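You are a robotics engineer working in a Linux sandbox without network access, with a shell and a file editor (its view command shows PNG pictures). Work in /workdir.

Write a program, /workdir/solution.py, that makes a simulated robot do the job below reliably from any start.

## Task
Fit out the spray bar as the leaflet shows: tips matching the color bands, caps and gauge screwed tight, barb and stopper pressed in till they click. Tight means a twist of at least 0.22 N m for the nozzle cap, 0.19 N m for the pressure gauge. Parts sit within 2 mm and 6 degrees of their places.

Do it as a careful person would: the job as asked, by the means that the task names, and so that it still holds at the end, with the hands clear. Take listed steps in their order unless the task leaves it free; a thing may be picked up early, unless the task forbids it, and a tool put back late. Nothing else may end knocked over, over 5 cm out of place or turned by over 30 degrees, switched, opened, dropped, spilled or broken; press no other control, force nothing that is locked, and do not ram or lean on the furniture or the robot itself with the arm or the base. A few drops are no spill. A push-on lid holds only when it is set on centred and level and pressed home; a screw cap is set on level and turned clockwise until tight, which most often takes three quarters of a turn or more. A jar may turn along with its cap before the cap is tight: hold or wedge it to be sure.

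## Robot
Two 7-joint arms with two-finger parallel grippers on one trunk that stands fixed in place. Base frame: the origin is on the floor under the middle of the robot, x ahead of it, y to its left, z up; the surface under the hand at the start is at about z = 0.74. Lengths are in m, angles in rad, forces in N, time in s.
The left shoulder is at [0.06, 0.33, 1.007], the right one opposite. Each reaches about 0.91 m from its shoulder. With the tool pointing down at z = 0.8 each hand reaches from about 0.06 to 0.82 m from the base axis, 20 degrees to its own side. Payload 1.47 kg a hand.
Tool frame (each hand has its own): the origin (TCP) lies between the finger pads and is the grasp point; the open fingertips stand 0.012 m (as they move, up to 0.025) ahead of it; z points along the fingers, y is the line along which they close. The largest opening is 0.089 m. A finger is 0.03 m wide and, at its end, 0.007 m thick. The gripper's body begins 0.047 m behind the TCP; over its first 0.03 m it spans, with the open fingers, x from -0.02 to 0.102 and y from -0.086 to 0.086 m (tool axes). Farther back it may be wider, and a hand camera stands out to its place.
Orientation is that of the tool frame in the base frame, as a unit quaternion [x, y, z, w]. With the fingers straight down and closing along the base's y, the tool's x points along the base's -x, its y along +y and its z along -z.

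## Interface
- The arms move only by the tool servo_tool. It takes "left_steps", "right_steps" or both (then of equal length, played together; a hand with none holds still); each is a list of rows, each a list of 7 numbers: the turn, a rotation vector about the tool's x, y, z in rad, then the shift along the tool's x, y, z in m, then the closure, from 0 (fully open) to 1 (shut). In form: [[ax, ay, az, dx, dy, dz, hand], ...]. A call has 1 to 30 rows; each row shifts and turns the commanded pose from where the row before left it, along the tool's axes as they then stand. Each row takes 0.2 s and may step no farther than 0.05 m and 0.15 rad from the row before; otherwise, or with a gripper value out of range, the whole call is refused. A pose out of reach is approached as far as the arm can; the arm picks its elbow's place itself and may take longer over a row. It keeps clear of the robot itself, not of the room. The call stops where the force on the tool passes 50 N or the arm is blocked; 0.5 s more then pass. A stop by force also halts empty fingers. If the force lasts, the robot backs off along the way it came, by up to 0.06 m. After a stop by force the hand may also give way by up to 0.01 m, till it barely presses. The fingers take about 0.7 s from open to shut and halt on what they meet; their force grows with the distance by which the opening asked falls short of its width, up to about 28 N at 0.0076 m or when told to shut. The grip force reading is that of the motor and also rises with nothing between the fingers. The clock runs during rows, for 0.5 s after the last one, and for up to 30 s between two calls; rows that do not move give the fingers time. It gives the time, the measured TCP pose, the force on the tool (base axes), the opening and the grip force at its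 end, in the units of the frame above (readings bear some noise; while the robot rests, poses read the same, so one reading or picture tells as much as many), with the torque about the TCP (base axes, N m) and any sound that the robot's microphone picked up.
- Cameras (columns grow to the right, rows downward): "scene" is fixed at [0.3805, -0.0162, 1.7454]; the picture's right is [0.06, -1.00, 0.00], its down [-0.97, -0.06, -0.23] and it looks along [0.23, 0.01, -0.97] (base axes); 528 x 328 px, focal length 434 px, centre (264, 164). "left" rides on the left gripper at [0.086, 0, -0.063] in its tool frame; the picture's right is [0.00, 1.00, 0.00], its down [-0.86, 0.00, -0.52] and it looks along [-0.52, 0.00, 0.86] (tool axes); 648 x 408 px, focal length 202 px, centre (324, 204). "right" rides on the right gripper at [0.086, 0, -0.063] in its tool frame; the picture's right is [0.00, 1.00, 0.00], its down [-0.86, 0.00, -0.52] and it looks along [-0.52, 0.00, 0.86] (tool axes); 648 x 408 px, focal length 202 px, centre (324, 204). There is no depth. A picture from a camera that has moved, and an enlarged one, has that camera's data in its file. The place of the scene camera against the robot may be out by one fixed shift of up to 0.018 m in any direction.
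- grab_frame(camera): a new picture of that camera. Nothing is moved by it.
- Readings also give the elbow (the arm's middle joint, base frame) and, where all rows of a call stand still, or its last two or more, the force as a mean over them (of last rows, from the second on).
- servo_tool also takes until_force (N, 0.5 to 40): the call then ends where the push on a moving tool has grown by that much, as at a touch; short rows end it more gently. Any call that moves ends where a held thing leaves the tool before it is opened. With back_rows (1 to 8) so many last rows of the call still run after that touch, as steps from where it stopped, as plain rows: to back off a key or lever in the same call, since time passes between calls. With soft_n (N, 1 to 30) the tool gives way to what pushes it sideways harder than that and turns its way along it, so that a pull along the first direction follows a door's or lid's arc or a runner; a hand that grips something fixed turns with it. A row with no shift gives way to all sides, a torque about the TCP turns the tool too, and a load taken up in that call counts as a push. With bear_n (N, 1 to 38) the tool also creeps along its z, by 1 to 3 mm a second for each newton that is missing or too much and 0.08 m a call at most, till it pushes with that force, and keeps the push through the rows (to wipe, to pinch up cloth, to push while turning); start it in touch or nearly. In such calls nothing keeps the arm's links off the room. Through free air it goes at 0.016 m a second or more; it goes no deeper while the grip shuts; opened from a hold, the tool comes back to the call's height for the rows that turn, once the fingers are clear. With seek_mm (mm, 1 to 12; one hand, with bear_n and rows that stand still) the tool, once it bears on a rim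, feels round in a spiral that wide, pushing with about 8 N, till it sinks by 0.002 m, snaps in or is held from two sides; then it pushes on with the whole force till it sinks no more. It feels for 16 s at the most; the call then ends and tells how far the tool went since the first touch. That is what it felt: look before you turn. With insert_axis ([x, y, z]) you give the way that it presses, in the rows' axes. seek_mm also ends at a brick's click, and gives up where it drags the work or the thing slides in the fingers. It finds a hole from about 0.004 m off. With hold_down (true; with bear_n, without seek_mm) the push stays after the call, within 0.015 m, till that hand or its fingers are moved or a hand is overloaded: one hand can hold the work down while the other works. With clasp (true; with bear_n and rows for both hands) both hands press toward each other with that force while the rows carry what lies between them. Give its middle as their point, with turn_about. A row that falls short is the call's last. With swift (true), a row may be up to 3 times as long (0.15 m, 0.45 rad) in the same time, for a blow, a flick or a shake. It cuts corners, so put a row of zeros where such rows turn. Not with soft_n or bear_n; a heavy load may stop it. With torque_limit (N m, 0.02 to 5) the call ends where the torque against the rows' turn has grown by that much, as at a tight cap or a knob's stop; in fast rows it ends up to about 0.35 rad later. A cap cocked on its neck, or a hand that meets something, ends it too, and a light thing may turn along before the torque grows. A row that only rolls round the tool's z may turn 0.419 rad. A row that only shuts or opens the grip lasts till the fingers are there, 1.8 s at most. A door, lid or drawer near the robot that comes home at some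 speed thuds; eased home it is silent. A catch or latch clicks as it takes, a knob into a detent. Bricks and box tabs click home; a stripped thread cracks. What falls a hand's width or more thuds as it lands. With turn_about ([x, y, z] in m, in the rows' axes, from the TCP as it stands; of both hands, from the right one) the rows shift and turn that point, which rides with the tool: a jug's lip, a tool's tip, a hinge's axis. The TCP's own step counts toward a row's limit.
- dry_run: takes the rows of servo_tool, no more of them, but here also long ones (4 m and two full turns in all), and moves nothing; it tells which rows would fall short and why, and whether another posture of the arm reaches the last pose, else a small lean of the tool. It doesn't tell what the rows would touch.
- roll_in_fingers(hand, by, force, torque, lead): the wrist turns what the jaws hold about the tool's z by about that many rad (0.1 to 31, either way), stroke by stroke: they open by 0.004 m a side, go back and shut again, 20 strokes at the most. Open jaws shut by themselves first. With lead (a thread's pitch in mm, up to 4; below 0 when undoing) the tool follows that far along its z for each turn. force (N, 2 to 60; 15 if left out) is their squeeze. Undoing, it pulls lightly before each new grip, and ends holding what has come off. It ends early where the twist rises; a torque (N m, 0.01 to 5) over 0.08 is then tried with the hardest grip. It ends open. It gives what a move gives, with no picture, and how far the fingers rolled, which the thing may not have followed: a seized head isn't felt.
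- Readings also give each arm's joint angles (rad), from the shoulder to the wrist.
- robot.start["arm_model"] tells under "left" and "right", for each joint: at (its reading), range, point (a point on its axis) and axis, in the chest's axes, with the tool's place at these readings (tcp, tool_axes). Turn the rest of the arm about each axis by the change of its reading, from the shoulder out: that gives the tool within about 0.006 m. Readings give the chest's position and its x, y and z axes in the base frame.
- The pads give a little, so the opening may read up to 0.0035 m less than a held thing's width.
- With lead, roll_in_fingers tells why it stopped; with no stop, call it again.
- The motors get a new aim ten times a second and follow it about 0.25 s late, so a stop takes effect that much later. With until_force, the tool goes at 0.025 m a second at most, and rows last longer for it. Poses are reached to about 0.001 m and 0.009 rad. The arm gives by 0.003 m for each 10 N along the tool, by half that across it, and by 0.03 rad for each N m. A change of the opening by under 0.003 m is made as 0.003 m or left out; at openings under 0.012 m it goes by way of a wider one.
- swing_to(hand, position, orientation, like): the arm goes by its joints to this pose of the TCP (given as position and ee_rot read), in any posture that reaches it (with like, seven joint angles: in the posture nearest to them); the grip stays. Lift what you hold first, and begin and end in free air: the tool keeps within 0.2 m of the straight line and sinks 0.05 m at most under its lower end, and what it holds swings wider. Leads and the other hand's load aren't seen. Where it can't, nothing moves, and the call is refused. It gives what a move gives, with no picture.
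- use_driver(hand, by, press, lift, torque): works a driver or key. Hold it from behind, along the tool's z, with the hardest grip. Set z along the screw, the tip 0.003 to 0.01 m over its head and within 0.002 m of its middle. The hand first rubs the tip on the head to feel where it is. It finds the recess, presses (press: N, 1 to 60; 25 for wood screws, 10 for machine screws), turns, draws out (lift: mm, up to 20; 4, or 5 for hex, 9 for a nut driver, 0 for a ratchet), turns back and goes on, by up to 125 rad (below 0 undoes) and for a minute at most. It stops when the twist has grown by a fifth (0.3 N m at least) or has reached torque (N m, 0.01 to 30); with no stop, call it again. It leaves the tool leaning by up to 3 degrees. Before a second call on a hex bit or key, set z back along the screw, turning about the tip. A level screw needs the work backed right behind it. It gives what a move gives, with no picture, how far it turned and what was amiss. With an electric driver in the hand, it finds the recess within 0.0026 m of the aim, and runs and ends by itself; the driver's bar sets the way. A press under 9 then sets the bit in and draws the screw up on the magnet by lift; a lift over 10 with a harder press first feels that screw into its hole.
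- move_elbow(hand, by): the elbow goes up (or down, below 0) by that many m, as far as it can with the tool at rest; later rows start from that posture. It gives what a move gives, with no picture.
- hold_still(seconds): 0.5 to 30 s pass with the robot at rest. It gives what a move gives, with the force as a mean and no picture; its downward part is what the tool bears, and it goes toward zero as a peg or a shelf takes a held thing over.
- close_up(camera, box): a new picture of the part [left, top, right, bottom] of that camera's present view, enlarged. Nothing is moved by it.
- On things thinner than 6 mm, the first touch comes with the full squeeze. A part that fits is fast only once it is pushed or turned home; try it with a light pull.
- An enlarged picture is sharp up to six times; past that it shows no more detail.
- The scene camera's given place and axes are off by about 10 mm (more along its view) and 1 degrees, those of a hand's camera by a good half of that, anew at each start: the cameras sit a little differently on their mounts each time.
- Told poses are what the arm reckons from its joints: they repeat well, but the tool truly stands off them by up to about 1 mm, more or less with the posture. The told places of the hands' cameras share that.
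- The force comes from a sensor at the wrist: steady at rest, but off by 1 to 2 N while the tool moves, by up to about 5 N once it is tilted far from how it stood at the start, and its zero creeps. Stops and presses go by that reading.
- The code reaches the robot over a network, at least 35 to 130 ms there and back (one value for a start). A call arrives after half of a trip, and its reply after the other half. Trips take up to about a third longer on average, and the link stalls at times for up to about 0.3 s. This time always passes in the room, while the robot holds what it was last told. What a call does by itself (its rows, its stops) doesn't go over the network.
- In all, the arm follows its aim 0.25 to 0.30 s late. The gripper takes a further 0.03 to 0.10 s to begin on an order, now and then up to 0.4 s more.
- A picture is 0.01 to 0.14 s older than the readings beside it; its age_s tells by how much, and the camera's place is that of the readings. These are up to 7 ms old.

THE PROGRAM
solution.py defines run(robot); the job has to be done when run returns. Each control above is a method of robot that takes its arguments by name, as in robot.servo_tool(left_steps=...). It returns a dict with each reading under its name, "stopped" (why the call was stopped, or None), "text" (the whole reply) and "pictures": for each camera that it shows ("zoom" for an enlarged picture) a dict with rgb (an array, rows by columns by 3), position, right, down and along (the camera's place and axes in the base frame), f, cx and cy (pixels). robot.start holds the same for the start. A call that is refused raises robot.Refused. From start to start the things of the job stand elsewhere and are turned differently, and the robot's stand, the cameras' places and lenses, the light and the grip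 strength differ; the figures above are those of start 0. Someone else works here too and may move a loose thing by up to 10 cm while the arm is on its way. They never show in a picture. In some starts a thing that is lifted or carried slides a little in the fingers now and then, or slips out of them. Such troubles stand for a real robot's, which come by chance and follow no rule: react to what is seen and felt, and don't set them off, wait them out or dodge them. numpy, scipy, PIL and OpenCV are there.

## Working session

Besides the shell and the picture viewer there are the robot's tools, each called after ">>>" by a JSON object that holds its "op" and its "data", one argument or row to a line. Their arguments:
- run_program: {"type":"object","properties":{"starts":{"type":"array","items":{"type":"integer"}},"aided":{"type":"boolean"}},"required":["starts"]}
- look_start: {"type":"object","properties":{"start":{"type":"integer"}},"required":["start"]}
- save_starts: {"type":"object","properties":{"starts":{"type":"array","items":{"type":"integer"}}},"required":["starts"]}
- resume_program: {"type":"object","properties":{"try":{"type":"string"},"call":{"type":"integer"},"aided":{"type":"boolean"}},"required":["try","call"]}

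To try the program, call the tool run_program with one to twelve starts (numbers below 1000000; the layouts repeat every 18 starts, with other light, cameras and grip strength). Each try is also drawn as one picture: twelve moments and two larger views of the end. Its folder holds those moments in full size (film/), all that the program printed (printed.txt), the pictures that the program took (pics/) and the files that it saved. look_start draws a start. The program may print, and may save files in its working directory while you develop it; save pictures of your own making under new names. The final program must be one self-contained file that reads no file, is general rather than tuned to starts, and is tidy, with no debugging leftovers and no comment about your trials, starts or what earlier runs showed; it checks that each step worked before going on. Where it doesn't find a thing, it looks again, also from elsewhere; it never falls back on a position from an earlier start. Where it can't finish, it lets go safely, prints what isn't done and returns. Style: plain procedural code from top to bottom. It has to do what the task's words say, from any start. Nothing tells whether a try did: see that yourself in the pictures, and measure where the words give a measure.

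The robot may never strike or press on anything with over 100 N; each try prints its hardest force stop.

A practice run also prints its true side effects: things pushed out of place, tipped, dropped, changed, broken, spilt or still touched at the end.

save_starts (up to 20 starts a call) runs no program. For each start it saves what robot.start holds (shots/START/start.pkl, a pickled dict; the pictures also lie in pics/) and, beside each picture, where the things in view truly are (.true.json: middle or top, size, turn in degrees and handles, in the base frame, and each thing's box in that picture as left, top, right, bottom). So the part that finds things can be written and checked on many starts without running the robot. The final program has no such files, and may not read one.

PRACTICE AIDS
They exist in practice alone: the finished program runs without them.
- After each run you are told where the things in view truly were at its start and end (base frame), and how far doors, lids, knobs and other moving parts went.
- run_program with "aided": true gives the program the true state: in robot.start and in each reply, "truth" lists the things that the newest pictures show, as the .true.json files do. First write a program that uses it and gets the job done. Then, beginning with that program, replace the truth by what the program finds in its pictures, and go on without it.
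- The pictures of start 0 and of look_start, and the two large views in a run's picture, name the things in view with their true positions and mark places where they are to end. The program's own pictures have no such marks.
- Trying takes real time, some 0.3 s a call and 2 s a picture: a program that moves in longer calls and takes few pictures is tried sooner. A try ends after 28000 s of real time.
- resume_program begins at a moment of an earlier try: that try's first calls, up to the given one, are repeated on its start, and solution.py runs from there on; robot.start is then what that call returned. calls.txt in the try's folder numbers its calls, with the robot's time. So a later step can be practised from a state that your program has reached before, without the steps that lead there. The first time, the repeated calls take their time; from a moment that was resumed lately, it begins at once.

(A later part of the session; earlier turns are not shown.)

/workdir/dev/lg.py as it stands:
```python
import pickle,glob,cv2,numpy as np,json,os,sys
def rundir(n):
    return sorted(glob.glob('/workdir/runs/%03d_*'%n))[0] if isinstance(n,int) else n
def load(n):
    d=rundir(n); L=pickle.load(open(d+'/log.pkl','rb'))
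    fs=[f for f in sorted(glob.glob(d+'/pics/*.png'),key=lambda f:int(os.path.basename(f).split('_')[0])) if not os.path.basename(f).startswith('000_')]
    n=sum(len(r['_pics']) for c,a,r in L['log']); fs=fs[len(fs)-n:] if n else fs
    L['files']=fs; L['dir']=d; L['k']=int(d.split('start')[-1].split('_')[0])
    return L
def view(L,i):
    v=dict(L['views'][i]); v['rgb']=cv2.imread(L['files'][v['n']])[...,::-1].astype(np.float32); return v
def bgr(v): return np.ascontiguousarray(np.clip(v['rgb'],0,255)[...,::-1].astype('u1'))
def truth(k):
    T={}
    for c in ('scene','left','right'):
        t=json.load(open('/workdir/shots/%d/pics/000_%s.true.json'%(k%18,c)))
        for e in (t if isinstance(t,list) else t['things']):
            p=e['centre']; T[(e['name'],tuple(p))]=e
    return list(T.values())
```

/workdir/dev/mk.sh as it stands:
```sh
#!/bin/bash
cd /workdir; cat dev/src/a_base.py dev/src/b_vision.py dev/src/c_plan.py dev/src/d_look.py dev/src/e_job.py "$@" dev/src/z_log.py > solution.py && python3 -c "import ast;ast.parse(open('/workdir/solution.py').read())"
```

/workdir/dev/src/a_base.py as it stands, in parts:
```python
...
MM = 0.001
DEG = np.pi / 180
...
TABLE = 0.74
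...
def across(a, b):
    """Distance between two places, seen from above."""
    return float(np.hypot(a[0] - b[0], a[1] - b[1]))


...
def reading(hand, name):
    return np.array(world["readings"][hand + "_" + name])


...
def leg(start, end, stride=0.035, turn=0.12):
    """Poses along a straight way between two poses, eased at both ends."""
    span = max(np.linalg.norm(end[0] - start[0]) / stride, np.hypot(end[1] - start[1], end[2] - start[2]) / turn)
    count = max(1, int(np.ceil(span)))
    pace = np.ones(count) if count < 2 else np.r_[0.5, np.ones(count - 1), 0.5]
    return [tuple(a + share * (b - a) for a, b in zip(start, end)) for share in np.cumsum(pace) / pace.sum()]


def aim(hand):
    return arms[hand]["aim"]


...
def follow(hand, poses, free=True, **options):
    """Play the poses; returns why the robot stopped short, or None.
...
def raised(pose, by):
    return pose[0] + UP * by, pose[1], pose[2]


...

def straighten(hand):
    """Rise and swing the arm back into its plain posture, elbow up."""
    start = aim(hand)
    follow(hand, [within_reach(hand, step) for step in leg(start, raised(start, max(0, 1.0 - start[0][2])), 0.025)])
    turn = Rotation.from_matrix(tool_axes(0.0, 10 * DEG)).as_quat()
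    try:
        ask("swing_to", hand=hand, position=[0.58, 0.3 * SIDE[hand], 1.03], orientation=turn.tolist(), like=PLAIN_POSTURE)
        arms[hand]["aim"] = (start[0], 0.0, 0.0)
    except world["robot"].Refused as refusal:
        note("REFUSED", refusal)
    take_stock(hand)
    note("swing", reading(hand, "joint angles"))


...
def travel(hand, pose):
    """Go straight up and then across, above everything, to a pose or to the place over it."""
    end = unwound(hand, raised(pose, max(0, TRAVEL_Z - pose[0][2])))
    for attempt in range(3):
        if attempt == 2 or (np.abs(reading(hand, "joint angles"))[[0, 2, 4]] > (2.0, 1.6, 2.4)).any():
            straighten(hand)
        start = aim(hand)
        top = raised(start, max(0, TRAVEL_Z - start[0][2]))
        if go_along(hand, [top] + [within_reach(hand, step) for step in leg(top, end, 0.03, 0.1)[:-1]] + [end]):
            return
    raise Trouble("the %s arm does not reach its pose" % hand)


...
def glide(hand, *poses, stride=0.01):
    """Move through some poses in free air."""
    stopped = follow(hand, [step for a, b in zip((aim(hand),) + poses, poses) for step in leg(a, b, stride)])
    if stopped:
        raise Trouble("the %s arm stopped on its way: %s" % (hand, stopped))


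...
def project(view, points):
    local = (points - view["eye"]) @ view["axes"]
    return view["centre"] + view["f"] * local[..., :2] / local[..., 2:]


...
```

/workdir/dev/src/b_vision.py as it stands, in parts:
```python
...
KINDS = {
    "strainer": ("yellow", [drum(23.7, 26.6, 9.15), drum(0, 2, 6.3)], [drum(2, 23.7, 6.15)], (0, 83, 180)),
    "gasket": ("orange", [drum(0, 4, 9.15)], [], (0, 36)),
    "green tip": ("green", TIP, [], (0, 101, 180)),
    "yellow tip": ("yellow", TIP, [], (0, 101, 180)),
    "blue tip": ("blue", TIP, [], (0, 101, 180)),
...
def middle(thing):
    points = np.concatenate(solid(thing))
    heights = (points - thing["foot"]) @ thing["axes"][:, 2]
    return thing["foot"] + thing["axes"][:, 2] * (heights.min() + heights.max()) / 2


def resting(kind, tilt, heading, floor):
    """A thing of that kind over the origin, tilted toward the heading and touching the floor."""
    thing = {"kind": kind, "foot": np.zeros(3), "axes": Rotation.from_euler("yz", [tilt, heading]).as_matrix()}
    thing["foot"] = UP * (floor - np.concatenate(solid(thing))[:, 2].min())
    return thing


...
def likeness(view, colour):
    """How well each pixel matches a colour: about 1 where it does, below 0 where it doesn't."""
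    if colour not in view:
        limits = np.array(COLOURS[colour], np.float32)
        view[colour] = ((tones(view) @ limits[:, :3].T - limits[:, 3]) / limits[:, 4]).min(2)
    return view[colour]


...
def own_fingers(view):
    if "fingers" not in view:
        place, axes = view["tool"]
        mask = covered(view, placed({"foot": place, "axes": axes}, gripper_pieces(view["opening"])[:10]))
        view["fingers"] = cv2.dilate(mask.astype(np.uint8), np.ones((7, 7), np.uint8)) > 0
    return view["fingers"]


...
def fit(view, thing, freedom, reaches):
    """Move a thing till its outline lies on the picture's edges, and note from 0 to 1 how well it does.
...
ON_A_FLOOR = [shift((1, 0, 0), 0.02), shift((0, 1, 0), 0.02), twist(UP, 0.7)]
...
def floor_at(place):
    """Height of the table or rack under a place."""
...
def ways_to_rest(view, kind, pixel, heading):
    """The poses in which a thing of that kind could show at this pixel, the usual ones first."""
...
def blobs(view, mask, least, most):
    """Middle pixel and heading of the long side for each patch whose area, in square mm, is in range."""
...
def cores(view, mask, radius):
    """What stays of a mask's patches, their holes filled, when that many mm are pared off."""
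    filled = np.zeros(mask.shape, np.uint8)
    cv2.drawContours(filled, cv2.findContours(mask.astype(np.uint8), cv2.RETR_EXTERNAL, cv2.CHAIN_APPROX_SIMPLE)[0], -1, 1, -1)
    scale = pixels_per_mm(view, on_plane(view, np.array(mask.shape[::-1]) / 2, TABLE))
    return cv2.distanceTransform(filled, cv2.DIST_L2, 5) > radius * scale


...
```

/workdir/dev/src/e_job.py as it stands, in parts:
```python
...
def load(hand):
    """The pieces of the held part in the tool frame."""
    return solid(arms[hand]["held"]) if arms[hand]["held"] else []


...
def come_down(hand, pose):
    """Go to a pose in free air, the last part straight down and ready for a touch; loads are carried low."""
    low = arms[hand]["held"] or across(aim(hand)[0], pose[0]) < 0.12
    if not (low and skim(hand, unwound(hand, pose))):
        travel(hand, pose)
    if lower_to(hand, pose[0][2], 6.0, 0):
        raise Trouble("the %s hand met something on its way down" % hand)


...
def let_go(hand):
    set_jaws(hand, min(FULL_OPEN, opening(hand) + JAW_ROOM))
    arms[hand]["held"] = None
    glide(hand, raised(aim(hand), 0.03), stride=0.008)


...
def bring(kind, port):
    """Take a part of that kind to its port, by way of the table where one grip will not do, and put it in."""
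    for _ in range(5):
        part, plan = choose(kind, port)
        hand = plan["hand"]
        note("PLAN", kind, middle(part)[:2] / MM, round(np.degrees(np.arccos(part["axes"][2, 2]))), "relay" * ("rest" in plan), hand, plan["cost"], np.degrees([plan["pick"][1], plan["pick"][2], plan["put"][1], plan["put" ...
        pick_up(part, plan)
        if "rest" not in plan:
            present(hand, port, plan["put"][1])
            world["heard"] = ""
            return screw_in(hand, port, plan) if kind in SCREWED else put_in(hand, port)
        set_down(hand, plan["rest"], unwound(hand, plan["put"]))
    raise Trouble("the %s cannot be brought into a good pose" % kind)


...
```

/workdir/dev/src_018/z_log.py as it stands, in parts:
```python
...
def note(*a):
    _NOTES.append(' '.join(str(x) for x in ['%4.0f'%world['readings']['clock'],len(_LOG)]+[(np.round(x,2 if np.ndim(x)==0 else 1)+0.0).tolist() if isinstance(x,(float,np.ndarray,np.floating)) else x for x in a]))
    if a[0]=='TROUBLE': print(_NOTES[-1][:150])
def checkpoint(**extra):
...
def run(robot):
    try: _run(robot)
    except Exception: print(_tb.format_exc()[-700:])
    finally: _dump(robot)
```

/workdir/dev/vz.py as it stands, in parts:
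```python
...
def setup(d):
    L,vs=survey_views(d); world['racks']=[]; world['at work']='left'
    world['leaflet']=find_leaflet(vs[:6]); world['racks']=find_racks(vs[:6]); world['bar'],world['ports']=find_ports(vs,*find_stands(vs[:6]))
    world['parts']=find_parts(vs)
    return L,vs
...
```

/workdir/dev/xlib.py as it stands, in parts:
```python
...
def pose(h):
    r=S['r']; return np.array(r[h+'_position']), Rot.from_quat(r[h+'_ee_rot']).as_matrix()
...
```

```bash
cd /workdir && sed -i 's/round(np.degrees(np.arccos(part\["axes"\]\[2, 2\])))/round(np.degrees(np.arccos(part["axes"][2, 2].clip(-1, 1))))/' dev/src/e_job.py && python3 - <<'E'
p='/workdir/dev/src/z_log.py'
s=open(p).read()
s=s.replace("except Exception: print(_tb.format_exc()[-700:])","except Exception: _NOTES.append(_tb.format_exc()); print('CRASH',_tb.format_exc()[-100:])")
s=s.replace("print(_NOTES[-1][:150])","print(_NOTES[-1][:90].replace('TROUBLE ',''))")
open(p,'w').write(s)
E
cut -c1-210 runs/022_start0/notes.txt; cat /tmp/t18.out | tail -32
```

```text
  61 34 close [('strainer', 0.87)]
  61 34 PLAN strainer [585.8, -13.5] 0  right 0.14 [30.0, 30.0, 30.0, 30.0] 21.5 0.0 1.0
  66 37 hover strainer [0.8, 2.8, 0.0] 0.99
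  70 39 down False [-0.3, 0.9, -0.7] [-0.2, -0.2, 0.0]
  72 41 shut 18.5 27.9 [-0.1, -0.2, 0.2]
  78 45 held strainer [1.0, -0.1] 0.74 slid [-0.7, 0.0, -3.2] 1.13 0.76 18.5
  78 46 port nozzle [0.1, 1.7] 0.91
  87 50 feed [0.0, 0.0] False 19.29 2.64 [-0.4, -0.5] [0.5, 0.2, 0.3]
  93 55 sits strainer [-0.2, -0.1, 0.2] 0.98
  98 59 close [('gasket', 0.77)]
  98 59 PLAN gasket [586.1, 217.7] 0  right 3.3 [50.0, 35.0, 30.0, 35.0] 0.5 -2.0 0.42
 102 62 hover gasket [1.3, 3.1, 0.0] 0.95
 107 64 down False [-0.5, 0.5, -0.9] [0.1, -0.2, 0.0]
 110 67 shut 17.5 10.3 [0.0, -0.1, 0.0]
 116 71 held gasket [0.7, -0.1] 0.86 slid [0.7, -0.1, 1.0] 5.88 0.83 17.5
 116 72 port nozzle [0.3, -0.1] 0.71
 121 75 feed [0.0, 0.0] False 2.29 -1.64 [0.2, 0.9] [-0.4, -0.5, 1.9]
 125 77 TROUBLE the right arm stopped on its way: stopped in row 4 (right hand): the held thing left the tool; the commanded pose is now the measured one [0.7, 0.1, 0.9]
 131 82 sits gasket [-0.5, 0.5, 2.2] 0.93
 133 85 sits gasket [-0.4, 0.0, 2.1] 0.92
 145 92 bear 25.0 {'soft_n': 3.0} 3.0 [0.6, -0.6, -0.4] [-3.3, -2.1, 24.4] 0.0  
 147 93 bear 2.0 {'soft_n': 3.0} 2.2 [-0.8, -0.6, 0.8] [2.1, 2.2, 2.9] 0.0  
 147 93 tamp -1.98 -3.38 [-0.8, -0.6] [30.0, 30.0] 
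 148 94 PLAN green tip [617.3, 115.5] 0  right 1.31 [40.0, 30.0, 30.0, 30.0] 5.55 0.0 0.71
 152 97 hover green tip [-1.3, 1.8, 0.0] 0.99
 158 100 down False [0.2, 0.5, 0.3] [-0.2, -0.3, 0.1]
 160 102 shut 12.9 28.1 [-0.2, -0.4, 0.2]
 165 106 held green tip [1.5, -0.1] 0.9 slid [0.8, -0.1, -1.5] 0.62 0.97 12.9
 165 107 port nozzle [-0.4, 0.3] 0.94
 171 110 feed [0.0, 0.0] True 3.2 2.39 [0.5, 0.2] [0.3, -0.1, 1.5]
 176 115 sits green tip [-0.2, -0.5, 2.9] 0.98
 176 115 PLAN cap [572.7, -66.8] 0  right 1.27 [30.0, 30.0, 30.0, 30.0] 1.5 0.0 0.76
 184 118 hover cap [0.4, 2.0, 0.0] 0.96
 189 120 down False [0.5, -0.5, -0.6] [-0.2, -0.2, 0.4]
 190 122 shut 32.7 28.5 [-0.2, -0.3, 0.1]
 196 126 held cap [1.0, 0.0] 0.71 slid [-0.7, 0.0, -2.0] 3.48 0.76 32.7
 196 127 port green tip [-0.9, 0.4] 0.92
 204 131 feed [0.0, 0.0] True -0.21 2.47 [0.9, -0.1] [0.3, 0.0, 1.6]
 206 132 bear 10.0 {} 2.1 [1.8, -0.2, -9.5] [1.2, -1.9, 6.6] 32.7  
 208 133 bear 2.0 {'soft_n': 3.0} 1.8 [1.8, -0.2, -9.5] [2.4, -1.3, 2.1] 32.7  
 208 133 sought 9.29 -7.03 [2.1, -0.1]
 212 136 turn 50.08 -0.3 9.59 [5.4, -0.8, 6.3] 0.03 False 
 226 143 turn 160.0 -0.9 10.19 [10.4, 2.7, 0.8] 0.06 False 
 240 150 turn 270.26 -1.4 10.69 [8.0, 4.0, 1.5] 0.04 False 
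 254 158 pull [32.6, 43.6]
 255 159 turn 365.68 -1.3 10.59 [-1.4, -1.7, 0.3] 0.3 True 
 270 166 close [('gauge', 0.48)]
 270 166 PLAN gauge [458.7, 13.2] 0  left 0.76 [30.0, 30.0, -10.0, 30.0] 16.5 0.0 1.0
 276 169 hover gauge [0.7, 0.9, 0.0] 0.6
 280 171 down False [0.0, 0.1, -0.3] [-0.8, 0.2, 0.2]
 283 173 shut 49.5 27.4 [-0.5, 0.1, 0.2]
 290 177 held gauge [1.3, -0.1] 0.65 slid [-0.1, -0.3, 2.5] 2.18 0.59 49.5
 290 178 port gauge port [2.1, -1.5] 0.9
 298 184 feed [0.0, 0.0] True 1.19 15.23 [1.4, -0.3] [0.9, 0.2, -0.1]
 300 185 bear 10.0 {} 2.1 [1.4, 0.3, -5.4] [0.4, 1.7, 8.9] 50.2  
 302 186 bear 2.0 {'soft_n': 3.0} 1.8 [1.4, 0.3, -5.4] [2.3, 0.4, 1.7] 50.2  
 302 186 sought 6.59 9.93 [1.6, -0.1]
 307 189 turn 59.84 -0.3 6.9 [1.9, 0.3, 4.2] 0.04 False 
 321 196 turn 179.86 -0.6 7.2 [-3.4, 2.1, 2.9] 0.0 False 
 335 203 turn 299.95 -1.1 7.7 [-2.4, 2.8, 3.5] 0.04 False 
 349 210 turn 419.75 -1.8 8.4 [1.2, 3.6, 0.4] 0.04 False 
 363 217 turn 539.87 -1.8 8.4 [0.0, 1.8, 0.1] 0.01 False 
 377 224 turn 659.79 -1.8 8.4 [1.1, 1.2, -0.2] 0.0 False 
 391 231 turn 779.63 -2.3 8.9 [-2.4, 2.5, 0.1] 0.04 False 
 405 238 turn 899.64 -3.2 9.8 [0.9, 2.7, 0.4] 0.04 False 
 419 245 turn 1019.82 -3.6 10.2 [-2.0, -1.5, 0.0] 0.02 False 
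 430 251 pull [64.9]
 431 252 turn 1080.81 -4.7 11.3 [-1.0, 0.1, -0.2] 0.4 True 
 434 254 PLAN barb [661.6, -57.0] 97 relay left 5.56 [-20.0, 10.0, 6.7, 10.0] 0.0 0.0 0.0
 458 257 hover barb [1.6, -0.1, 0.0] 0.87
 464 260 down False [-0.4, -0.6, -0.3] [-0.4, 0.1, 0.2]
 467 263 shut 30.0 27.3 [-3.5, -0.7, -0.1]
 475 267 set [2.1, 2.2, 17.6] [-0.8, 0.3, 0.4]
 489 274 close []
 489 274 PLAN barb [527.2, -46.2] 97 relay right 4.95 [-15.0, -32.0, 40.0, 65.0] 4.5 -18.0 0.95
 502 277 hover barb [1.4, 1.3, 0.0] 0.87
 508 279 down False [1.0, 0.4, -0.2] [0.4, -0.4, 0.2]
 510 281 shut 25.7 28.0 [0.1, -0.4, 0.3]
 518 285 held barb [0.8, 0.3] 0.55 slid [4.9, 0.3, 1.2] -5.02 0.84 25.7
 523 287 set [-0.6, 0.9, 1.0] [-0.2, -0.4, 0.4]
 535 291 swing [0.2, 0.0, -0.2, 1.9, 0.0, 1.1, 0.1]
 543 296 close [('barb', 0.79)]
 543 296 PLAN barb [449.7, 39.6] 0  left 1.4 [40.0, 30.0, -10.0, 30.0] 26.37 0.0 1.0
 551 299 hover barb [0.8, -0.1, 0.0] 0.97
 557 303 down False [0.3, -0.1, 0.3] [-0.7, -0.1, 0.5]
 559 305 shut 17.2 27.7 [-0.9, 0.1, 3.2]
 566 309 held barb [-0.3, 0.0] 0.49 slid [2.4, -0.1, 3.2] -6.99 0.66 17.2
 566 310 port inlet [0.3, -0.1] 0.8
 572 313 feed [0.0, 0.0] True 2.3 24.85 [-0.1, -0.1] [-1.8, 0.5, 0.2]
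 574 314 bear 10.0 {} 2.0 [0.0, -0.1, 0.1] [-6.6, 1.9, 9.9] 17.2  
 576 315 bear 2.0 {'soft_n': 3.0} 1.9 [-0.4, 0.5, -4.4] [-0.4, -0.4, 0.2] 17.2  
 576 315 sought 6.7 20.45 [-0.2, 0.6]
 582 320 sits barb [-0.3, 0.0, 2.0] 0.9
 592 326 bear 25.0 {'soft_n': 3.0} 3.0 [-0.1, 0.1, -1.3] [-8.7, 1.7, 26.3] 0.0 snap 
 594 327 bear 2.0 {'soft_n': 3.0} 2.2 [-3.1, 0.9, -1.3] [1.0, -0.3, 2.6] 0.0  
 594 327 tamp 3.42 2.12 [-3.0, 0.9] [-10.0, 30.0] snap
 602 332 close [('stopper', 0.71)]
 602 332 PLAN stopper [348.2, -137.1] 90 relay left 4.76 [298.9, 60.0, -120.0, -30.0] 1.5 16.0 1.0
 612 335 hover stopper [0.1, -1.5, 0.0] 0.65
 619 339 down False [-0.4, 0.4, 0.6] [-0.5, -0.1, 0.6]
 621 341 shut 24.1 27.7 [-1.0, -0.2, 0.9]
 633 345 set [-0.5, -0.4, -1.3] [-0.8, -0.1, 0.9]
 643 349 swing [-0.1, 0.0, 0.1, 1.9, 0.0, 1.1, 0.1]
 651 354 close [('stopper', 0.55)]
 651 354 PLAN stopper [528.1, -32.1] 180 relay right 8.93 [50.0, -25.0, 35.0, 65.0] 15.5 -14.0 0.29
 658 357 hover stopper [-3.1, -2.2, 0.0] 0.55
 664 359 down False [-0.4, 0.0, -0.5] [0.1, -0.5, 0.3]
 665 361 shut 23.8 27.9 [0.3, -0.3, 0.8]
 677 365 set [0.5, 1.0, -3.0] [-0.2, -0.3, 0.8]
 686 371 close [('stopper', 0.51)]
 686 371 PLAN stopper [466.7, 30.3] 90 relay left 3.32 [-140.7, -30.0, -40.0, 60.0] 0.5 -18.0 1.0
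 704 376 hover stopper [1.2, 1.5, 0.0] 0.44
 710 379 down False [-0.3, 0.0, 0.0] [-1.3, -0.1, 0.7]
 712 381 shut 23.8 27.2 [-1.9, 0.6, 3.0]
 723 386 held stopper [-2.9, 0.3] 0.41 slid [-2.5, 0.3, -4.4] -4.08 0.65 23.8
 726 388 set [-2.6, 1.1, 3.4] [-0.9, -0.3, 1.2]
 741 395 close []
 741 395 PLAN stopper [512.4, -27.2] 90  right 4.06 [141.4, -25.0, 10.0, 65.0] 7.5 -18.0 0.79
 749 398 hover stopper [1.8, 0.5, 0.0] 0.69
 756 401 down False [-0.2, 0.7, -1.0] [-0.3, -0.2, 0.5]
 758 403 shut 23.8 28.1 [-0.1, 0.1, 1.0]
 770 408 held stopper [0.8, -0.2] 0.4 slid [2.5, -0.2, -2.0] -2.85 0.54 23.8
 770 409 port flush port [1.3, 4.0] 0.99
 777 414 feed [0.0, 0.0] True 1.23 6.03 [-0.1, 0.3] [-1.2, -0.5, 0.5]
 779 415 bear 10.0 {} 2.0 [-0.3, 0.5, 0.0] [-5.0, -2.0, 10.3] 23.8  
 781 416 bear 2.0 {'soft_n': 3.0} 1.9 [-0.5, 0.2, -0.3] [-0.9, -0.6, 0.7] 23.8  
 781 416 sought 1.7 5.73 [-0.6, 0.2]
 788 417 bear 10.0 {'seek_mm': 4} 6.5 [-1.6, -0.3, -4.5] [-1.0, -0.5, 1.9] 23.8  stopped in row 7 (right hand): it sank and bears again, or is held from two sides; the com
 790 418 bear 2.0 {'soft_n': 3.0} 1.9 [-1.6, -0.3, -4.5] [-0.1, -0.1, 1.2] 23.8  
 790 418 sought 5.81 1.23 [-1.5, -0.3]
 796 423 sits stopper [-0.8, -2.6, -0.5] 0.87
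 806 429 bear 25.0 {'soft_n': 3.0} 3.0 [-0.7, 0.2, -1.2] [-1.8, -0.8, 24.2] 0.0 snap 
 808 430 bear 2.0 {'soft_n': 3.0} 2.3 [-2.1, -0.4, -1.2] [1.2, -0.1, 3.1] 0.0  
 808 430 tamp 2.92 1.72 [-2.0, -0.4] [10.0, 30.0] snap
 815 433 swing [-0.3, 0.0, 0.3, 1.9, 0.0, 1.1, 0.1]
   stopper(629,0 t90 h-25) direct None | relay 5.0 t90
7 11s 
   barb(727,-315 t97 h159) direct 5.8 l60 | relay 4.6 t0
8 158s 
   strainer(799,-11 t0 h0) direct 6.1 l25 | relay None | pinch None
   cap(718,-20 t0 h0) direct 5.2 l25 | relay 5.7 t0
   barb(694,-448 t97 h18) direct None | relay 4.8 t97
   stopper(477,-313 t90 h-88) direct 5.1 l65 | relay 4.6 t0
9 13s 
   stopper(588,2 t90 h-147) direct 5.3 l65 | relay 3.8 t0
10 67s 
   barb(545,1 t97 h-22) direct None | relay 4.9 t97
   stopper(665,26 t90 h-116) direct None | relay None | pinch 5.4 left h0 l20 w34 -> 69.0
11 25s 
   barb(467,-151 t97 h-97) direct 7.0 l60 | relay 6.0 t97
   stopper(699,-267 t90 h147) direct None | relay 7.4 t90 | pinch 1.1 right h-40 l-5 w25 -> 28.0
12 186s 
   gasket(691,168 t0 h0) direct 5.1 l40 | relay 6.1 t0
   yellow tip(779,64 t0 h0) direct None | relay 10.6 t0 | pinch None
   stopper(720,79 t90 h36) direct None | relay 5.5 t90
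13 26s 
   stopper(764,-351 t90 h101) direct None | relay 7.9 t90 | pinch 0.9 right h0 l5 w32 -> -66.0
14 11s 
   barb(630,-206 t97 h30) direct None | relay 4.7 t97
15 23s 
   gasket(589,53 t0 h0) direct 5.8 l45 | relay 7.1 t0 | pinch 5.6 right h90 l0 w18 -> 90.0
   stopper(675,-149 t90 h4) direct None | relay 7.2 t90 | pinch 6.8 right h0 l10 w25 -> 18.0
16 43s 
   yellow tip(770,180 t0 h0) direct 6.8 l25 | relay 4.6 t0
   stopper(676,-222 t90 h168) direct 5.0 l65 | relay 4.3 t0
17 7s 
   stopper(482,-189 t90 h136) direct 7.4 l55 | relay 5.6 t0
```

```bash
cd /workdir && for k in 2 3 7 8; do echo "== $k"; awk '/PLAN barb/{f=1} f' runs/022_start$k/notes.txt | grep -v " down \| shut \| bear 2.0 " | cut -c1-170; done
```

```text
== 2
 589 328 PLAN barb [652.0, -128.6] 97 relay left 3.7 [332.3, 62.0, -100.0, -35.0] 2.5 14.0 1.0
 594 331 hover barb [0.9, -0.6, 0.0] 0.76
 615 341 set [-0.2, 0.0, -0.4] [-0.3, 0.1, 0.2]
 624 347 close [('barb', 0.81)]
 624 347 PLAN barb [520.1, -29.3] 0  left 0.79 [-40.0, 30.0, -20.0, 30.0] 26.37 0.0 1.0
 628 350 hover barb [0.1, -0.2, 0.0] 1.0
 642 358 held barb [-0.2, 0.0] 0.5 slid [1.6, -0.2, 1.8] -4.66 0.59 17.1
 642 359 port inlet [-1.5, -0.9] 0.63
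 650 363 feed [0.0, 0.0] False 12.5 14.14 [0.8, -0.2] [-1.0, 0.1, 2.2]
 655 368 sits barb [0.3, 0.0, 1.3] 0.96
 665 374 bear 25.0 {'soft_n': 3.0} 3.0 [-0.1, -0.8, -1.5] [-2.6, 0.4, 23.5] 0.0 snap 
 668 375 tamp 2.62 1.12 [-2.6, 0.6] [-20.0, 30.0] snap
 680 381 swing [0.2, 0.0, -0.1, 1.9, 0.0, 1.1, 0.1]
 682 383 close [('stopper', 0.68)]
 682 383 PLAN stopper [686.3, -468.2] 90  right 4.19 [108.9, -25.0, 0.0, 65.0] 7.5 -18.0 0.79
 691 386 hover stopper [0.0, -0.4, 0.0] 0.81
 710 395 held stopper [-1.9, -0.2] 0.44 slid [0.3, -0.3, -2.2] -3.79 0.6 24.1
 710 396 port flush port [1.8, 1.7] 0.96
 716 400 feed [0.0, 0.0] True -0.74 8.75 [0.1, -0.6] [-0.7, -3.3, -1.0]
 718 401 bear 10.0 {} 2.0 [-0.1, -0.4, 0.1] [-3.7, -4.1, 9.6] 24.1  
 719 402 sought -1.14 9.05 [0.5, -0.7]
 722 403 bear 10.0 {'seek_mm': 4} 2.9 [-1.4, 0.1, -7.8] [-0.5, -3.9, -0.1] 24.1  stopped in row 7 (right hand): it sank and bears again, or is held from two sides; the co
 724 404 sought 6.46 1.15 [-0.4, -0.4]
 730 409 sits stopper [-0.3, -0.7, -0.1] 0.87
 740 415 bear 25.0 {'soft_n': 3.0} 3.0 [-0.2, -0.3, -1.3] [-3.8, -1.6, 25.2] 0.0 snap 
 742 416 tamp 4.72 3.42 [0.1, -0.5] [0.0, 30.0] snap
 746 419 SHORT [330.8, 201.6, -100.4] [-0.1, 1.3, 1.3, 0.4, 1.8, -1.2, -2.8]
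== 3
 524 288 PLAN barb [496.6, -308.7] 97  left 4.39 [149.2, -32.0, -20.0, 65.0] 28.44 -20.0 1.0
 535 292 hover barb [-1.0, 1.9, 0.0] 0.84
 558 303 held barb [1.5, -0.4] 0.81 slid [1.8, -0.1, 0.4] -1.11 0.97 17.6
 558 304 port inlet [0.7, -1.1] 0.86
 566 310 feed [0.0, 0.0] True 0.36 27.78 [0.2, 0.2] [-0.5, 0.8, 1.0]
 568 311 bear 10.0 {} 2.0 [-0.5, 0.5, -0.5] [-4.7, 3.5, 9.6] 17.6  
 570 312 sought 5.49 22.68 [-0.3, 0.5]
 576 317 sits barb [-0.5, 0.1, 1.6] 0.96
 578 318 SHORT [-10.7, 4.2, 0.7] [0.3, 1.3, 1.3, 0.5, 1.8, -1.2, -2.7]
 579 319 SHORT [-11.7, 4.6, -18.2] [0.2, 1.3, 1.4, 0.6, 1.7, -1.2, -2.7]
 580 320 SHORT [-12.1, 6.3, -9.7] [0.2, 1.3, 1.4, 0.5, 1.7, -1.2, -2.7]
 586 322 swing [0.0, 0.0, 0.1, 1.9, 0.0, 1.1, 0.1]
 600 329 bear 25.0 {'soft_n': 3.0} 3.0 [-0.1, 0.2, -1.3] [-3.2, 2.7, 24.4] 0.0 snap 
 602 330 tamp 2.62 1.32 [-2.1, 1.6] [-20.0, 30.0] snap
 603 331 PLAN stopper [521.2, -242.2] 90  right 4.01 [-24.2, -25.0, -10.0, 65.0] 7.5 -18.0 0.79
 622 335 hover stopper [-0.3, 1.4, 0.0] 0.56
 639 345 held stopper [-2.1, -0.1] 0.48 slid [2.5, 0.0, -3.4] -7.67 0.69 24.0
 639 346 port flush port [0.0, 0.9] 0.92
 647 350 feed [0.0, 0.0] True 6.45 1.03 [0.5, -0.3] [-0.1, 1.4, 0.7]
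 653 355 sits stopper [-0.6, 0.1, -0.3] 0.88
 663 361 bear 25.0 {'soft_n': 3.0} 3.0 [0.5, -0.2, -0.9] [-3.0, 0.2, 24.4] 0.0  
 665 362 tamp 3.82 2.92 [-3.5, -0.5] [-10.0, 30.0] 
 675 369 bear 38.0 {'soft_n': 3.0} 3.0 [-0.5, 0.6, -1.7] [-2.7, 0.6, 36.8] 0.0 snap 
 678 370 tamp 3.82 2.12 [-5.0, -0.1] [-10.0, 30.0] snap
== 7
 492 296 PLAN barb [726.4, -312.4] 97  right 5.27 [159.4, -37.0, 20.0, 60.0] 29.43 -22.0 1.0
 515 299 hover barb [0.6, 0.5, 0.0] 0.89
 535 308 held barb [0.0, -0.1] 0.85 slid [-0.2, 0.0, -0.3] 0.52 0.87 17.7
 535 309 port inlet [-0.3, 1.9] 0.98
 544 314 feed [0.0, 0.0] False 11.84 17.45 [0.3, 0.2] [-0.3, 0.3, 3.1]
 560 320 sits barb [0.2, -1.4, 2.0] 0.91
 570 327 bear 25.0 {'soft_n': 3.0} 3.0 [0.4, -0.6, -1.4] [-1.3, 0.9, 24.8] 0.0 snap 
 573 328 tamp 3.52 2.12 [-2.3, 0.3] [20.0, 30.0] snap
 574 329 PLAN stopper [439.6, -0.1] 90  left 3.55 [-40.8, -25.0, -20.0, 65.0] 7.5 -18.0 0.79
 583 332 hover stopper [-1.1, 0.4, 0.0] 0.55
 599 341 held stopper [0.0, 0.0] 0.53 slid [4.9, -0.1, -1.2] -10.79 0.68 23.9
 599 342 port flush port [0.6, -1.3] 0.95
 605 345 feed [0.0, 0.0] True 3.59 6.0 [0.4, 0.4] [1.7, -0.4, 1.5]
 607 346 bear 10.0 {} 2.0 [1.3, -0.3, -0.7] [0.2, 1.5, 9.1] 23.9  
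 609 347 sought 4.02 5.5 [1.4, -0.2]
 616 348 bear 10.0 {'seek_mm': 4} 7.4 [2.7, -1.4, -4.9] [1.2, -0.2, 2.6] 23.9  stopped in row 7 (left hand): it sank and bears again, or is held from two sides; the comm
 618 349 sought 8.94 0.6 [4.0, -1.7]
 624 354 sits stopper [0.3, -0.1, -0.7] 0.82
 635 361 bear 25.0 {'soft_n': 3.0} 3.0 [-0.7, -0.1, -1.8] [-1.7, 3.0, 24.6] 0.0 snap 
 637 362 tamp 3.63 1.83 [-1.7, 1.3] [-40.0, 45.0] snap
 649 366 swing [0.3, 0.0, -0.3, 1.9, 0.0, 1.1, 0.1]
== 8
 602 354 PLAN barb [692.1, -447.3] 97 relay right 4.93 [18.4, -2.0, 35.0, -2.0] 7.5 -12.0 1.0
 610 357 hover barb [-0.1, -0.3, 0.0] 0.89
 630 366 set [-0.1, -1.1, 0.2] [-0.6, -0.5, 0.5]
 644 373 close [('barb', 0.74)]
 644 373 PLAN barb [531.2, -30.6] 97  left 3.74 [35.8, -32.0, -10.0, 65.0] 28.44 -22.0 0.99
 650 376 hover barb [-0.7, 0.8, 0.0] 0.88
 667 385 held barb [0.8, 0.0] 0.97 slid [0.8, 0.0, 0.3] -0.25 1.0 17.3
 667 386 port inlet [0.2, -0.8] 0.91
 674 391 feed [0.0, 0.0] True 1.88 26.7 [-0.5, 0.1] [1.5, -1.3, -1.7]
 676 392 bear 10.0 {} 1.9 [-0.2, 0.4, -10.1] [-3.5, -1.1, 9.7] 17.3  
 678 393 sought 11.76 16.8 [-0.3, 0.3]
 684 398 sits barb [-0.8, 0.2, 2.1] 0.87
 686 399 SHORT [-13.2, 2.1, 0.6] [0.4, 1.3, -1.1, 0.4, -2.0, -1.1, 2.9]
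 686 400 SHORT [-14.8, 2.4, -13.4] [0.4, 1.3, -1.2, 0.5, -2.0, -1.2, 2.9]
 687 401 SHORT [-16.5, 3.2, -6.7] [0.4, 1.3, -1.4, 0.6, -1.7, -1.2, 2.8]
 693 403 swing [0.2, 0.0, -0.2, 1.9, 0.0, 1.1, 0.1]
 706 410 bear 25.0 {'soft_n': 3.0} 3.0 [-0.6, 0.1, -1.7] [-1.4, -0.1, 23.8] 0.0 snap 
 708 411 tamp 3.22 1.52 [-3.1, 0.3] [-10.0, 30.0] snap
 717 417 close [('stopper', 0.68)]
 717 417 PLAN stopper [475.5, -312.3] 90 relay right 3.95 [-88.2, -30.0, 30.0, 60.0] 0.5 -18.0 1.0
 724 420 hover stopper [-0.4, 0.3, 0.0] 0.57
 744 431 held stopper [-0.5, -0.1] 0.47 slid [1.8, -0.2, -1.8] -3.87 0.59 24.0
 748 433 set [-0.2, 1.6, -0.6] [-0.2, -0.2, 1.1]
 760 439 swing [0.5, 0.0, -0.4, 1.9, 0.0, 1.1, 0.1]
 764 441 close [('stopper', 0.61)]
 764 441 PLAN stopper [530.6, -27.7] 0  right 0.52 [70.0, 30.0, 10.0, 30.0] 7.5 0.0 1.0
 768 444 hover stopper [-0.3, -0.2, 0.0] 0.84
 784 454 held stopper [1.4, 0.3] 0.31 slid [-1.8, 0.0, -2.8] 4.42 0.33 23.6
 784 455 port flush port [-0.8, 1.2] 0.88
 791 460 feed [0.0, 0.0] True 6.3 1.12 [-0.2, -1.3] [0.4, -2.6, 0.4]
 796 465 sits stopper [-0.4, -1.0, -0.5] 0.88
 806 471 bear 25.0 {'soft_n': 3.0} 3.0 [-0.2, -0.8, -1.5] [-2.9, -0.1, 24.6] 0.0 snap 
 808 472 tamp 3.12 1.62 [-3.6, -0.3] [10.0, 30.0] snap
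```

```bash
cd /workdir && cat dev/pics.py dev/calls.py; python3 dev/calls.py runs/022_start0 74 79 right
```

```text
exec(open('/workdir/dev/vz.py').read())
L=load(sys.argv[1] if '/' in sys.argv[1] else int(sys.argv[1])); cols,sc=int(sys.argv[2]),float(sys.argv[3]); ims=[]
for i,v in enumerate(L['views']):
    if any((str(v['call'])==s) or (s in v['stack'][:2]) or ('-' in s and int(s.split('-')[0])<=v['call']<=int(s.split('-')[1])) for s in sys.argv[4:]):
        im=bgr(view(L,i)); cv2.putText(im,'%d %s'%(v['call'],v['stack'][1]),(4,22),0,0.7,(0,255,255),2); ims.append(im)
mont(ims,'/workdir/v/a.png',cols,sc)
exec(open('/workdir/dev/vz.py').read())
L=load(sys.argv[1] if '/' in sys.argv[1] else int(sys.argv[1])); a,b=int(sys.argv[2]),int(sys.argv[3])
import re
for i in range(a-1,min(b,len(L['log']))):
    c,arg,r=L['log'][i]
    if c=='close_up': print(i+1,'pic',r.get('_n'),arg['camera']); continue
    h='left' if 'left_steps' in arg or arg.get('hand')=='left' else 'right' if 'right_steps' in arg or arg.get('hand')=='right' else (sys.argv[4] if len(sys.argv)>4 else 'left')
    if h+'_position' not in r: print(i+1,c,r.get('text','')[:300]); continue
    rows=np.array(arg.get(h+'_steps',[[0]*7])); R=Rotation.from_quat(r[h+'_ee_rot']).as_matrix()
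    extra=[l for l in r['text'].split('\n') if not re.match(r'(left_|right_|clock|chest)',l)]
    print(i+1,'%.1f'%r['clock'],h[0],len(rows),(R@rows[:,3:6].sum(0)*1e3).round(1),{k:v for k,v in arg.items() if 'steps' not in k},(np.array(r[h+'_position'])*1e3).round(1),'h%.1f l%.1f'%(np.degrees(np.arctan2(R[0,1],-R[1,1])),np.degrees(np.arctan2(R[2,0],-R[2,2]))),'F',r[h+'_wrist_force'],'Tz',r[h+'_wrist_torque'][2],'w%.1f'%(r[h+'_gripper_width']*1e3),r[h+'_grasp_force'],' '.join(extra)[:230])
74 118.5 r 1 [ 0.1  0.3 -0.2] {} [695.9  89.  857.7] h29.9 l34.8 F [-0.1, -0.5, 0.2] Tz 0.05 w17.5 9.7 right joints allow a turn about the tool's z of: [3.665, -3.665]
75 121.0 r 9 [  0.1   0.1 -11.7] {'until_force': 4.0} [696.3  90.  847.4] h29.8 l35.0 F [-0.4, -0.5, 1.9] Tz 0.03 w17.5 10.3 right joints allow a turn about the tool's z of: [3.665, -3.665]
76 123.4 r 1 [0. 0. 0.] {} [696.2  89.5 845.1] h29.9 l34.9 F [0.3, -0.2, -1.3] Tz 0.04 w24.8 16.4 right joints allow a turn about the tool's z of: [3.665, -3.665]
77 124.7 r 5 [-0.3 -0.8 29. ] {} [696.3  89.7 869.3] h29.8 l35.2 F [-0.4, 0.1, 0.3] Tz 0.0 w23.8 0.0 right joints allow a turn about the tool's z of: [3.665, -3.665] stopped in row 4 (right hand): the held thing left the tool; the commanded pose is now the measured one
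78 126.5 r 1 [0. 0. 0.] {} [696.3  89.3 868.2] h29.8 l35.1 F [0.0, -0.2, 0.2] Tz 0.03 w29.7 0.0 right joints allow a turn about the tool's z of: [3.665, -3.665]
79 128.1 r 5 [ 0. -0. 30.] {} [696.   89.7 899. ] h29.8 l35.2 F [0.2, 0.1, 0.2] Tz 0.02 w29.7 0.1 right joints allow a turn about the tool's z of: [3.491, -3.665]
```

```bash
cd /workdir && python3 dev/pics.py runs/022_start0 4 0.5 335 352-354 357 369-371 376 386 393-395 && python3 - <<'E'
exec(open('/workdir/dev/vz.py').read())
for k in (3,8):
    L=load('runs/022_start%d'%k)
    a,b=(288,322) if k==3 else (373,403)
    for i in range(a,b):
        c,arg,r=L['log'][i]
        if c=='close_up': continue
        h='left'
        if h+'_position' not in r: continue
        R=Rotation.from_quat(r[h+'_ee_rot']).as_matrix()
        print(i+1,(np.array(r[h+'_position'])*1e3).round(),'h%.0f l%.0f'%(np.degrees(np.arctan2(R[0,1],-R[1,1])),np.degrees(np.arctan2(R[2,0],-R[2,2]))),np.round(r[h+'_joint angles'],1),np.round(r[h+'_elbow'],2))
    break
print([ (j['range']) for j in L['start']['arm_model']['left']['joints']] if 'joints' in L['start']['arm_model']['left'] else L['start']['arm_model']['left'].keys())
E
```

```text
289 [ 484. -255.  798.] h178 l-5 [ 0.8  1.1  0.4  0.8 -0.5  1.2 -2. ] [0.25 0.11 1.08]
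290 [ 503. -274.  813.] h149 l-10 [ 0.8  1.2  0.5  0.8 -0.6  1.1 -2.5] [0.25 0.11 1.08]
291 [ 502. -273.  815.] h149 l-10 [ 0.8  1.2  0.5  0.8 -0.6  1.1 -2.5] [0.25 0.11 1.08]
293 [ 474. -293.  815.] h149 l-32 [ 0.8  0.9  0.3  1.4 -0.9  0.5 -2. ] [0.23 0.13 1.15]
294 [ 473. -294.  815.] h149 l-32 [ 0.8  0.9  0.3  1.4 -0.9  0.6 -2. ] [0.23 0.13 1.15]
295 [ 473. -294.  814.] h149 l-32 [ 0.8  0.9  0.3  1.4 -0.9  0.5 -2. ] [0.22 0.13 1.15]
296 [ 473. -293.  770.] h149 l-32 [ 0.8  1.   0.2  1.3 -1.   0.5 -2. ] [0.23 0.12 1.13]
297 [ 473. -294.  769.] h150 l-32 [ 0.9  1.   0.2  1.3 -1.   0.5 -2. ] [0.23 0.12 1.13]
298 [ 474. -294.  769.] h150 l-32 [ 0.9  1.   0.2  1.3 -1.   0.5 -2. ] [0.23 0.12 1.13]
299 [ 474. -294.  790.] h149 l-32 [ 0.8  0.9  0.2  1.4 -0.9  0.5 -2. ] [0.23 0.12 1.14]
300 [568. -78. 829.] h-95 l27 [ 0.2  0.7  0.5  1.7  0.2  0.6 -1.3] [0.28 0.27 1.2 ]
301 [630.  60. 862.] h-20 l65 [-0.4  1.2  1.2  2.1  0.4 -1.2 -1.2] [0.34 0.39 1.09]
302 [630.  62. 861.] h-20 l65 [-0.4  1.2  1.2  2.1  0.4 -1.2 -1.2] [0.34 0.39 1.09]
305 [681.  42. 862.] h-20 l65 [-0.3  1.2  1.2  1.9  0.5 -1.  -1.3] [0.35 0.36 1.08]
306 [681.  42. 862.] h-20 l65 [-0.3  1.2  1.2  1.9  0.5 -1.  -1.3] [0.35 0.36 1.08]
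307 [681.  42. 861.] h-20 l65 [-0.3  1.2  1.2  1.9  0.5 -1.  -1.3] [0.35 0.36 1.08]
308 [681.  41. 861.] h-20 l65 [-0.3  1.2  1.2  1.9  0.5 -1.  -1.3] [0.35 0.36 1.08]
309 [681.  41. 861.] h-20 l65 [-0.3  1.2  1.2  1.9  0.5 -1.1 -1.3] [0.35 0.36 1.08]
310 [681.  42. 853.] h-20 l65 [-0.3  1.3  1.2  1.9  0.4 -1.1 -1.3] [0.35 0.36 1.08]
311 [680.  42. 853.] h-20 l65 [-0.3  1.3  1.2  1.9  0.4 -1.1 -1.2] [0.35 0.36 1.08]
312 [680.  42. 848.] h-20 l65 [-0.3  1.3  1.2  1.9  0.4 -1.1 -1.2] [0.35 0.36 1.08]
313 [680.  42. 848.] h-20 l65 [-0.3  1.3  1.2  1.9  0.4 -1.1 -1.2] [0.35 0.36 1.08]
314 [680.  41. 879.] h-20 l65 [-0.3  1.2  1.2  1.9  0.5 -1.  -1.3] [0.34 0.36 1.1 ]
315 [660.  49. 890.] h-20 l30 [ 0.   1.1  1.2  1.1  1.8 -1.1 -2.4] [0.33 0.28 1.12]
316 [661.  50. 891.] h-20 l30 [-0.   1.1  1.2  1.1  1.8 -1.1 -2.4] [0.33 0.28 1.12]
318 [691.  38. 887.] h-20 l30 [ 0.3  1.3  1.3  0.5  1.8 -1.2 -2.7] [0.32 0.2  1.07]
319 [690.  39. 892.] h-20 l30 [ 0.2  1.3  1.4  0.6  1.7 -1.2 -2.7] [0.32 0.21 1.07]
320 [689.  41. 900.] h-20 l30 [ 0.2  1.3  1.4  0.5  1.7 -1.2 -2.7] [0.33 0.21 1.08]
321 [687.  41. 912.] h-20 l30 [ 0.2  1.3  1.4  0.5  1.7 -1.2 -2.7] [0.32 0.21 1.08]
322 [ 580.  300. 1030.] h0 l10 [ 0.   0.   0.1  1.9 -0.   1.1  0.1] [0.12 0.33 1.3 ]
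dict_keys(['at', 'range', 'point', 'axis', 'slides', 'tcp', 'tool_axes'])
```

View /workdir/v/a.png

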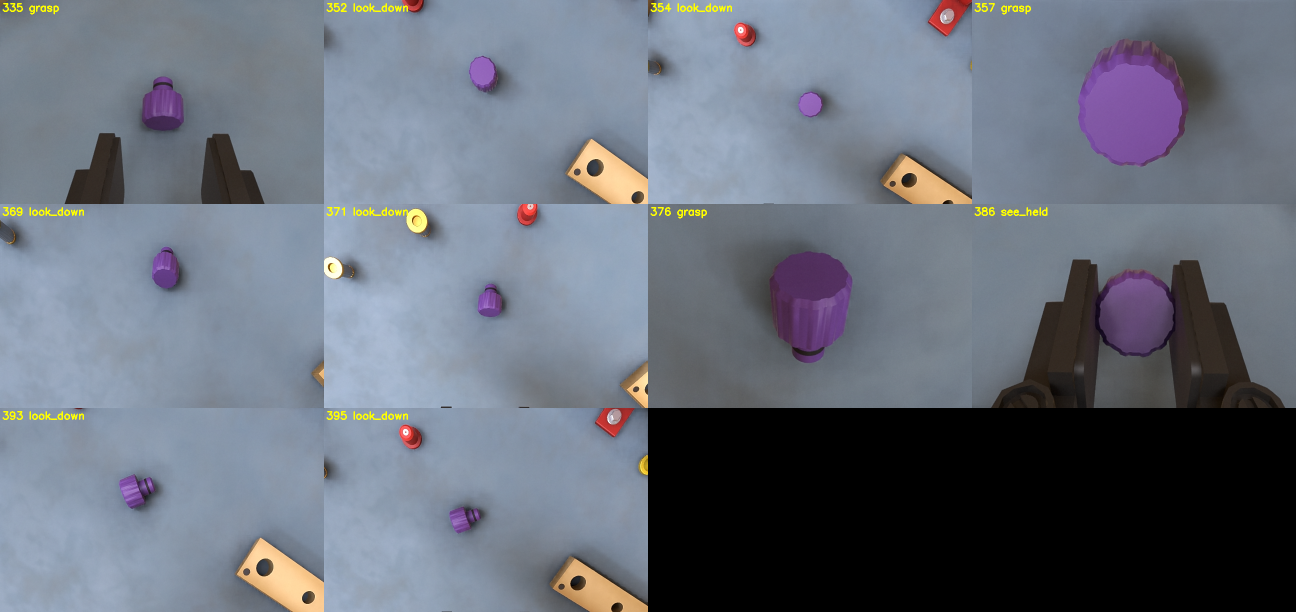

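```bash
cd /workdir && python3 - <<'E'
import re
def sub(f,a,b):
    p='/workdir/dev/src/'+f; s=open(p).read(); assert s.count(a)==1,(f,a,s.count(a)); open(p,'w').write(s.replace(a,b))
sub('a_base.py','''def straighten(hand):''','''def twisted(hand):
    """Whether the arm has wound itself far out of its plain posture."""
    joints = reading(hand, "joint angles")
    return (np.abs(joints[[0, 2, 4]]) > (2.0, 1.6, 2.4)).any() or joints[5] < -0.5


def straighten(hand):''')
sub('a_base.py','''(np.abs(reading(hand, "joint angles"))[[0, 2, 4]] > (2.0, 1.6, 2.4)).any():''','''twisted(hand):''')
sub('e_job.py','''across(aim(hand)[0], pose[0]) < 0.12
''','''across(aim(hand)[0], pose[0]) < 0.12 and not twisted(hand)
''')
sub('e_job.py','''    glide(hand, raised(aim(hand), 0.03), stride=0.008)
''','''    clear = raised(aim(hand), 0.03)
    if follow(hand, leg(aim(hand), clear, 0.008)):
        glide(hand, clear)
''')
E
cat > dev/t23.py <<'E'
# hover views: match of the planned pose against the other ways to rest
exec(open('/workdir/dev/vz.py').read())
import glob
for d in sorted(glob.glob('/workdir/runs/022_*')):
    L,vs=setup(d)
    for n in L['notes']:
        w=n.split()
        if len(w)>2 and w[2]=='PLAN':
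            kind=n.split('PLAN ')[1].split(' [')[0]; xy=np.array(eval(n[n.index('['):n.index(']')+1]))*MM; tilt=n[n.index(']')+1:].split()[0]
        if len(w)>2 and w[2]=='hover':
            i=[i for i,v in enumerate(L['views']) if v['call']==int(w[1])][0]; v=view(L,i)
            sh=np.array(eval(n[n.index('['):n.index(']')+1]))[:2]*MM
            t0=resting(kind,int(tilt)*DEG,0,floor_at(np.r_[xy,TABLE])); 
            m=(likeness(v,KINDS[kind][0])>0)&~own_fingers(v); pix=project(v,np.r_[xy+sh,middle(t0)[2]])
            bl=sorted(blobs(v,cores(v,m,1),15,3000),key=lambda b:np.linalg.norm(b[0]-pix))
            if not bl: print('none',kind); continue
            out=[]
            for things in ways_to_rest(v,kind,*bl[0]):
                best=max((fit(v,t,ON_A_FLOOR,(7,4,2,1,0.6)) for t in things),key=lambda t:t['match'])
                out.append('t%d %.2f'%(np.degrees(np.arccos(best['axes'][2,2].clip(-1,1))).round(),best['match']))
            print(L['k'],kind,'t'+tilt,w[-1],'|',' '.join(out),flush=True)
E
timeout 550 python3 dev/t23.py 2>&1 | awk '{printf "%s;  ", $0} NR%2==0{print ""}'
```

```text
0 strainer t0 0.99 | t0 0.99 t83 0.19 t180 0.40;  0 gasket t0 0.95 | t0 0.95;  
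0 green tip t0 0.99 | t0 0.98 t101 0.27 t180 0.44;  0 cap t0 0.96 | t0 0.96 t90 0.34;  
none gauge;  0 barb t97 0.87 | t97 0.87 t0 0.32;  
0 barb t97 0.87 | t97 0.52 t0 0.29;  0 barb t0 0.97 | t97 0.16 t0 0.97;  
0 stopper t90 0.65 | t90 0.65 t0 0.38 t180 0.64;  0 stopper t180 0.55 | t90 0.37 t0 0.44 t180 0.54;  
0 stopper t90 0.44 | t90 0.44 t0 0.46 t180 0.41;  0 stopper t90 0.69 | t90 0.69 t0 0.29 t180 0.54;  
11 strainer t0 0.95 | t0 0.95 t83 0.20 t180 0.38;  11 gasket t0 0.92 | t0 0.92;  
11 green tip t0 0.94 | t0 0.94 t101 0.25 t180 0.45;  11 cap t0 0.82 | t0 0.83 t90 0.34;  
12 strainer t0 0.91 | t0 0.91 t83 0.22 t180 0.38;  12 gasket t0 0.92 | t0 0.91;  
2 strainer t0 0.85 | t0 0.84 t83 0.43 t180 0.31;  2 strainer t0 0.83 | t0 0.82 t83 0.18 t180 0.35;  
2 gasket t0 0.92 | t0 0.92;  2 red tip t0 0.91 | t0 0.91 t101 0.25 t180 0.48;  
2 cap t0 0.74 | t0 0.07 t90 0.14;  none gauge;  
2 barb t97 0.76 | t97 0.76 t0 0.27;  2 barb t0 1.0 | t97 0.17 t0 1.00;  
2 stopper t90 0.81 | t90 0.81 t0 0.28 t180 0.58;  28 strainer t0 0.95 | t0 0.95 t83 0.22 t180 0.48;  
28 gasket t0 0.91 | t0 0.91;  28 red tip t0 0.81 | t0 0.83 t101 0.23 t180 0.37;  
28 cap t0 0.0 | t0 0.69 t90 0.60;  Traceback (most recent call last):;  
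  File "/workdir/dev/t23.py", line 5, in <module>;      L,vs=setup(d);  
         ~~~~~^^^;    File "<string>", line 23, in setup;  
TypeError: cannot unpack non-iterable NoneType object;  
```

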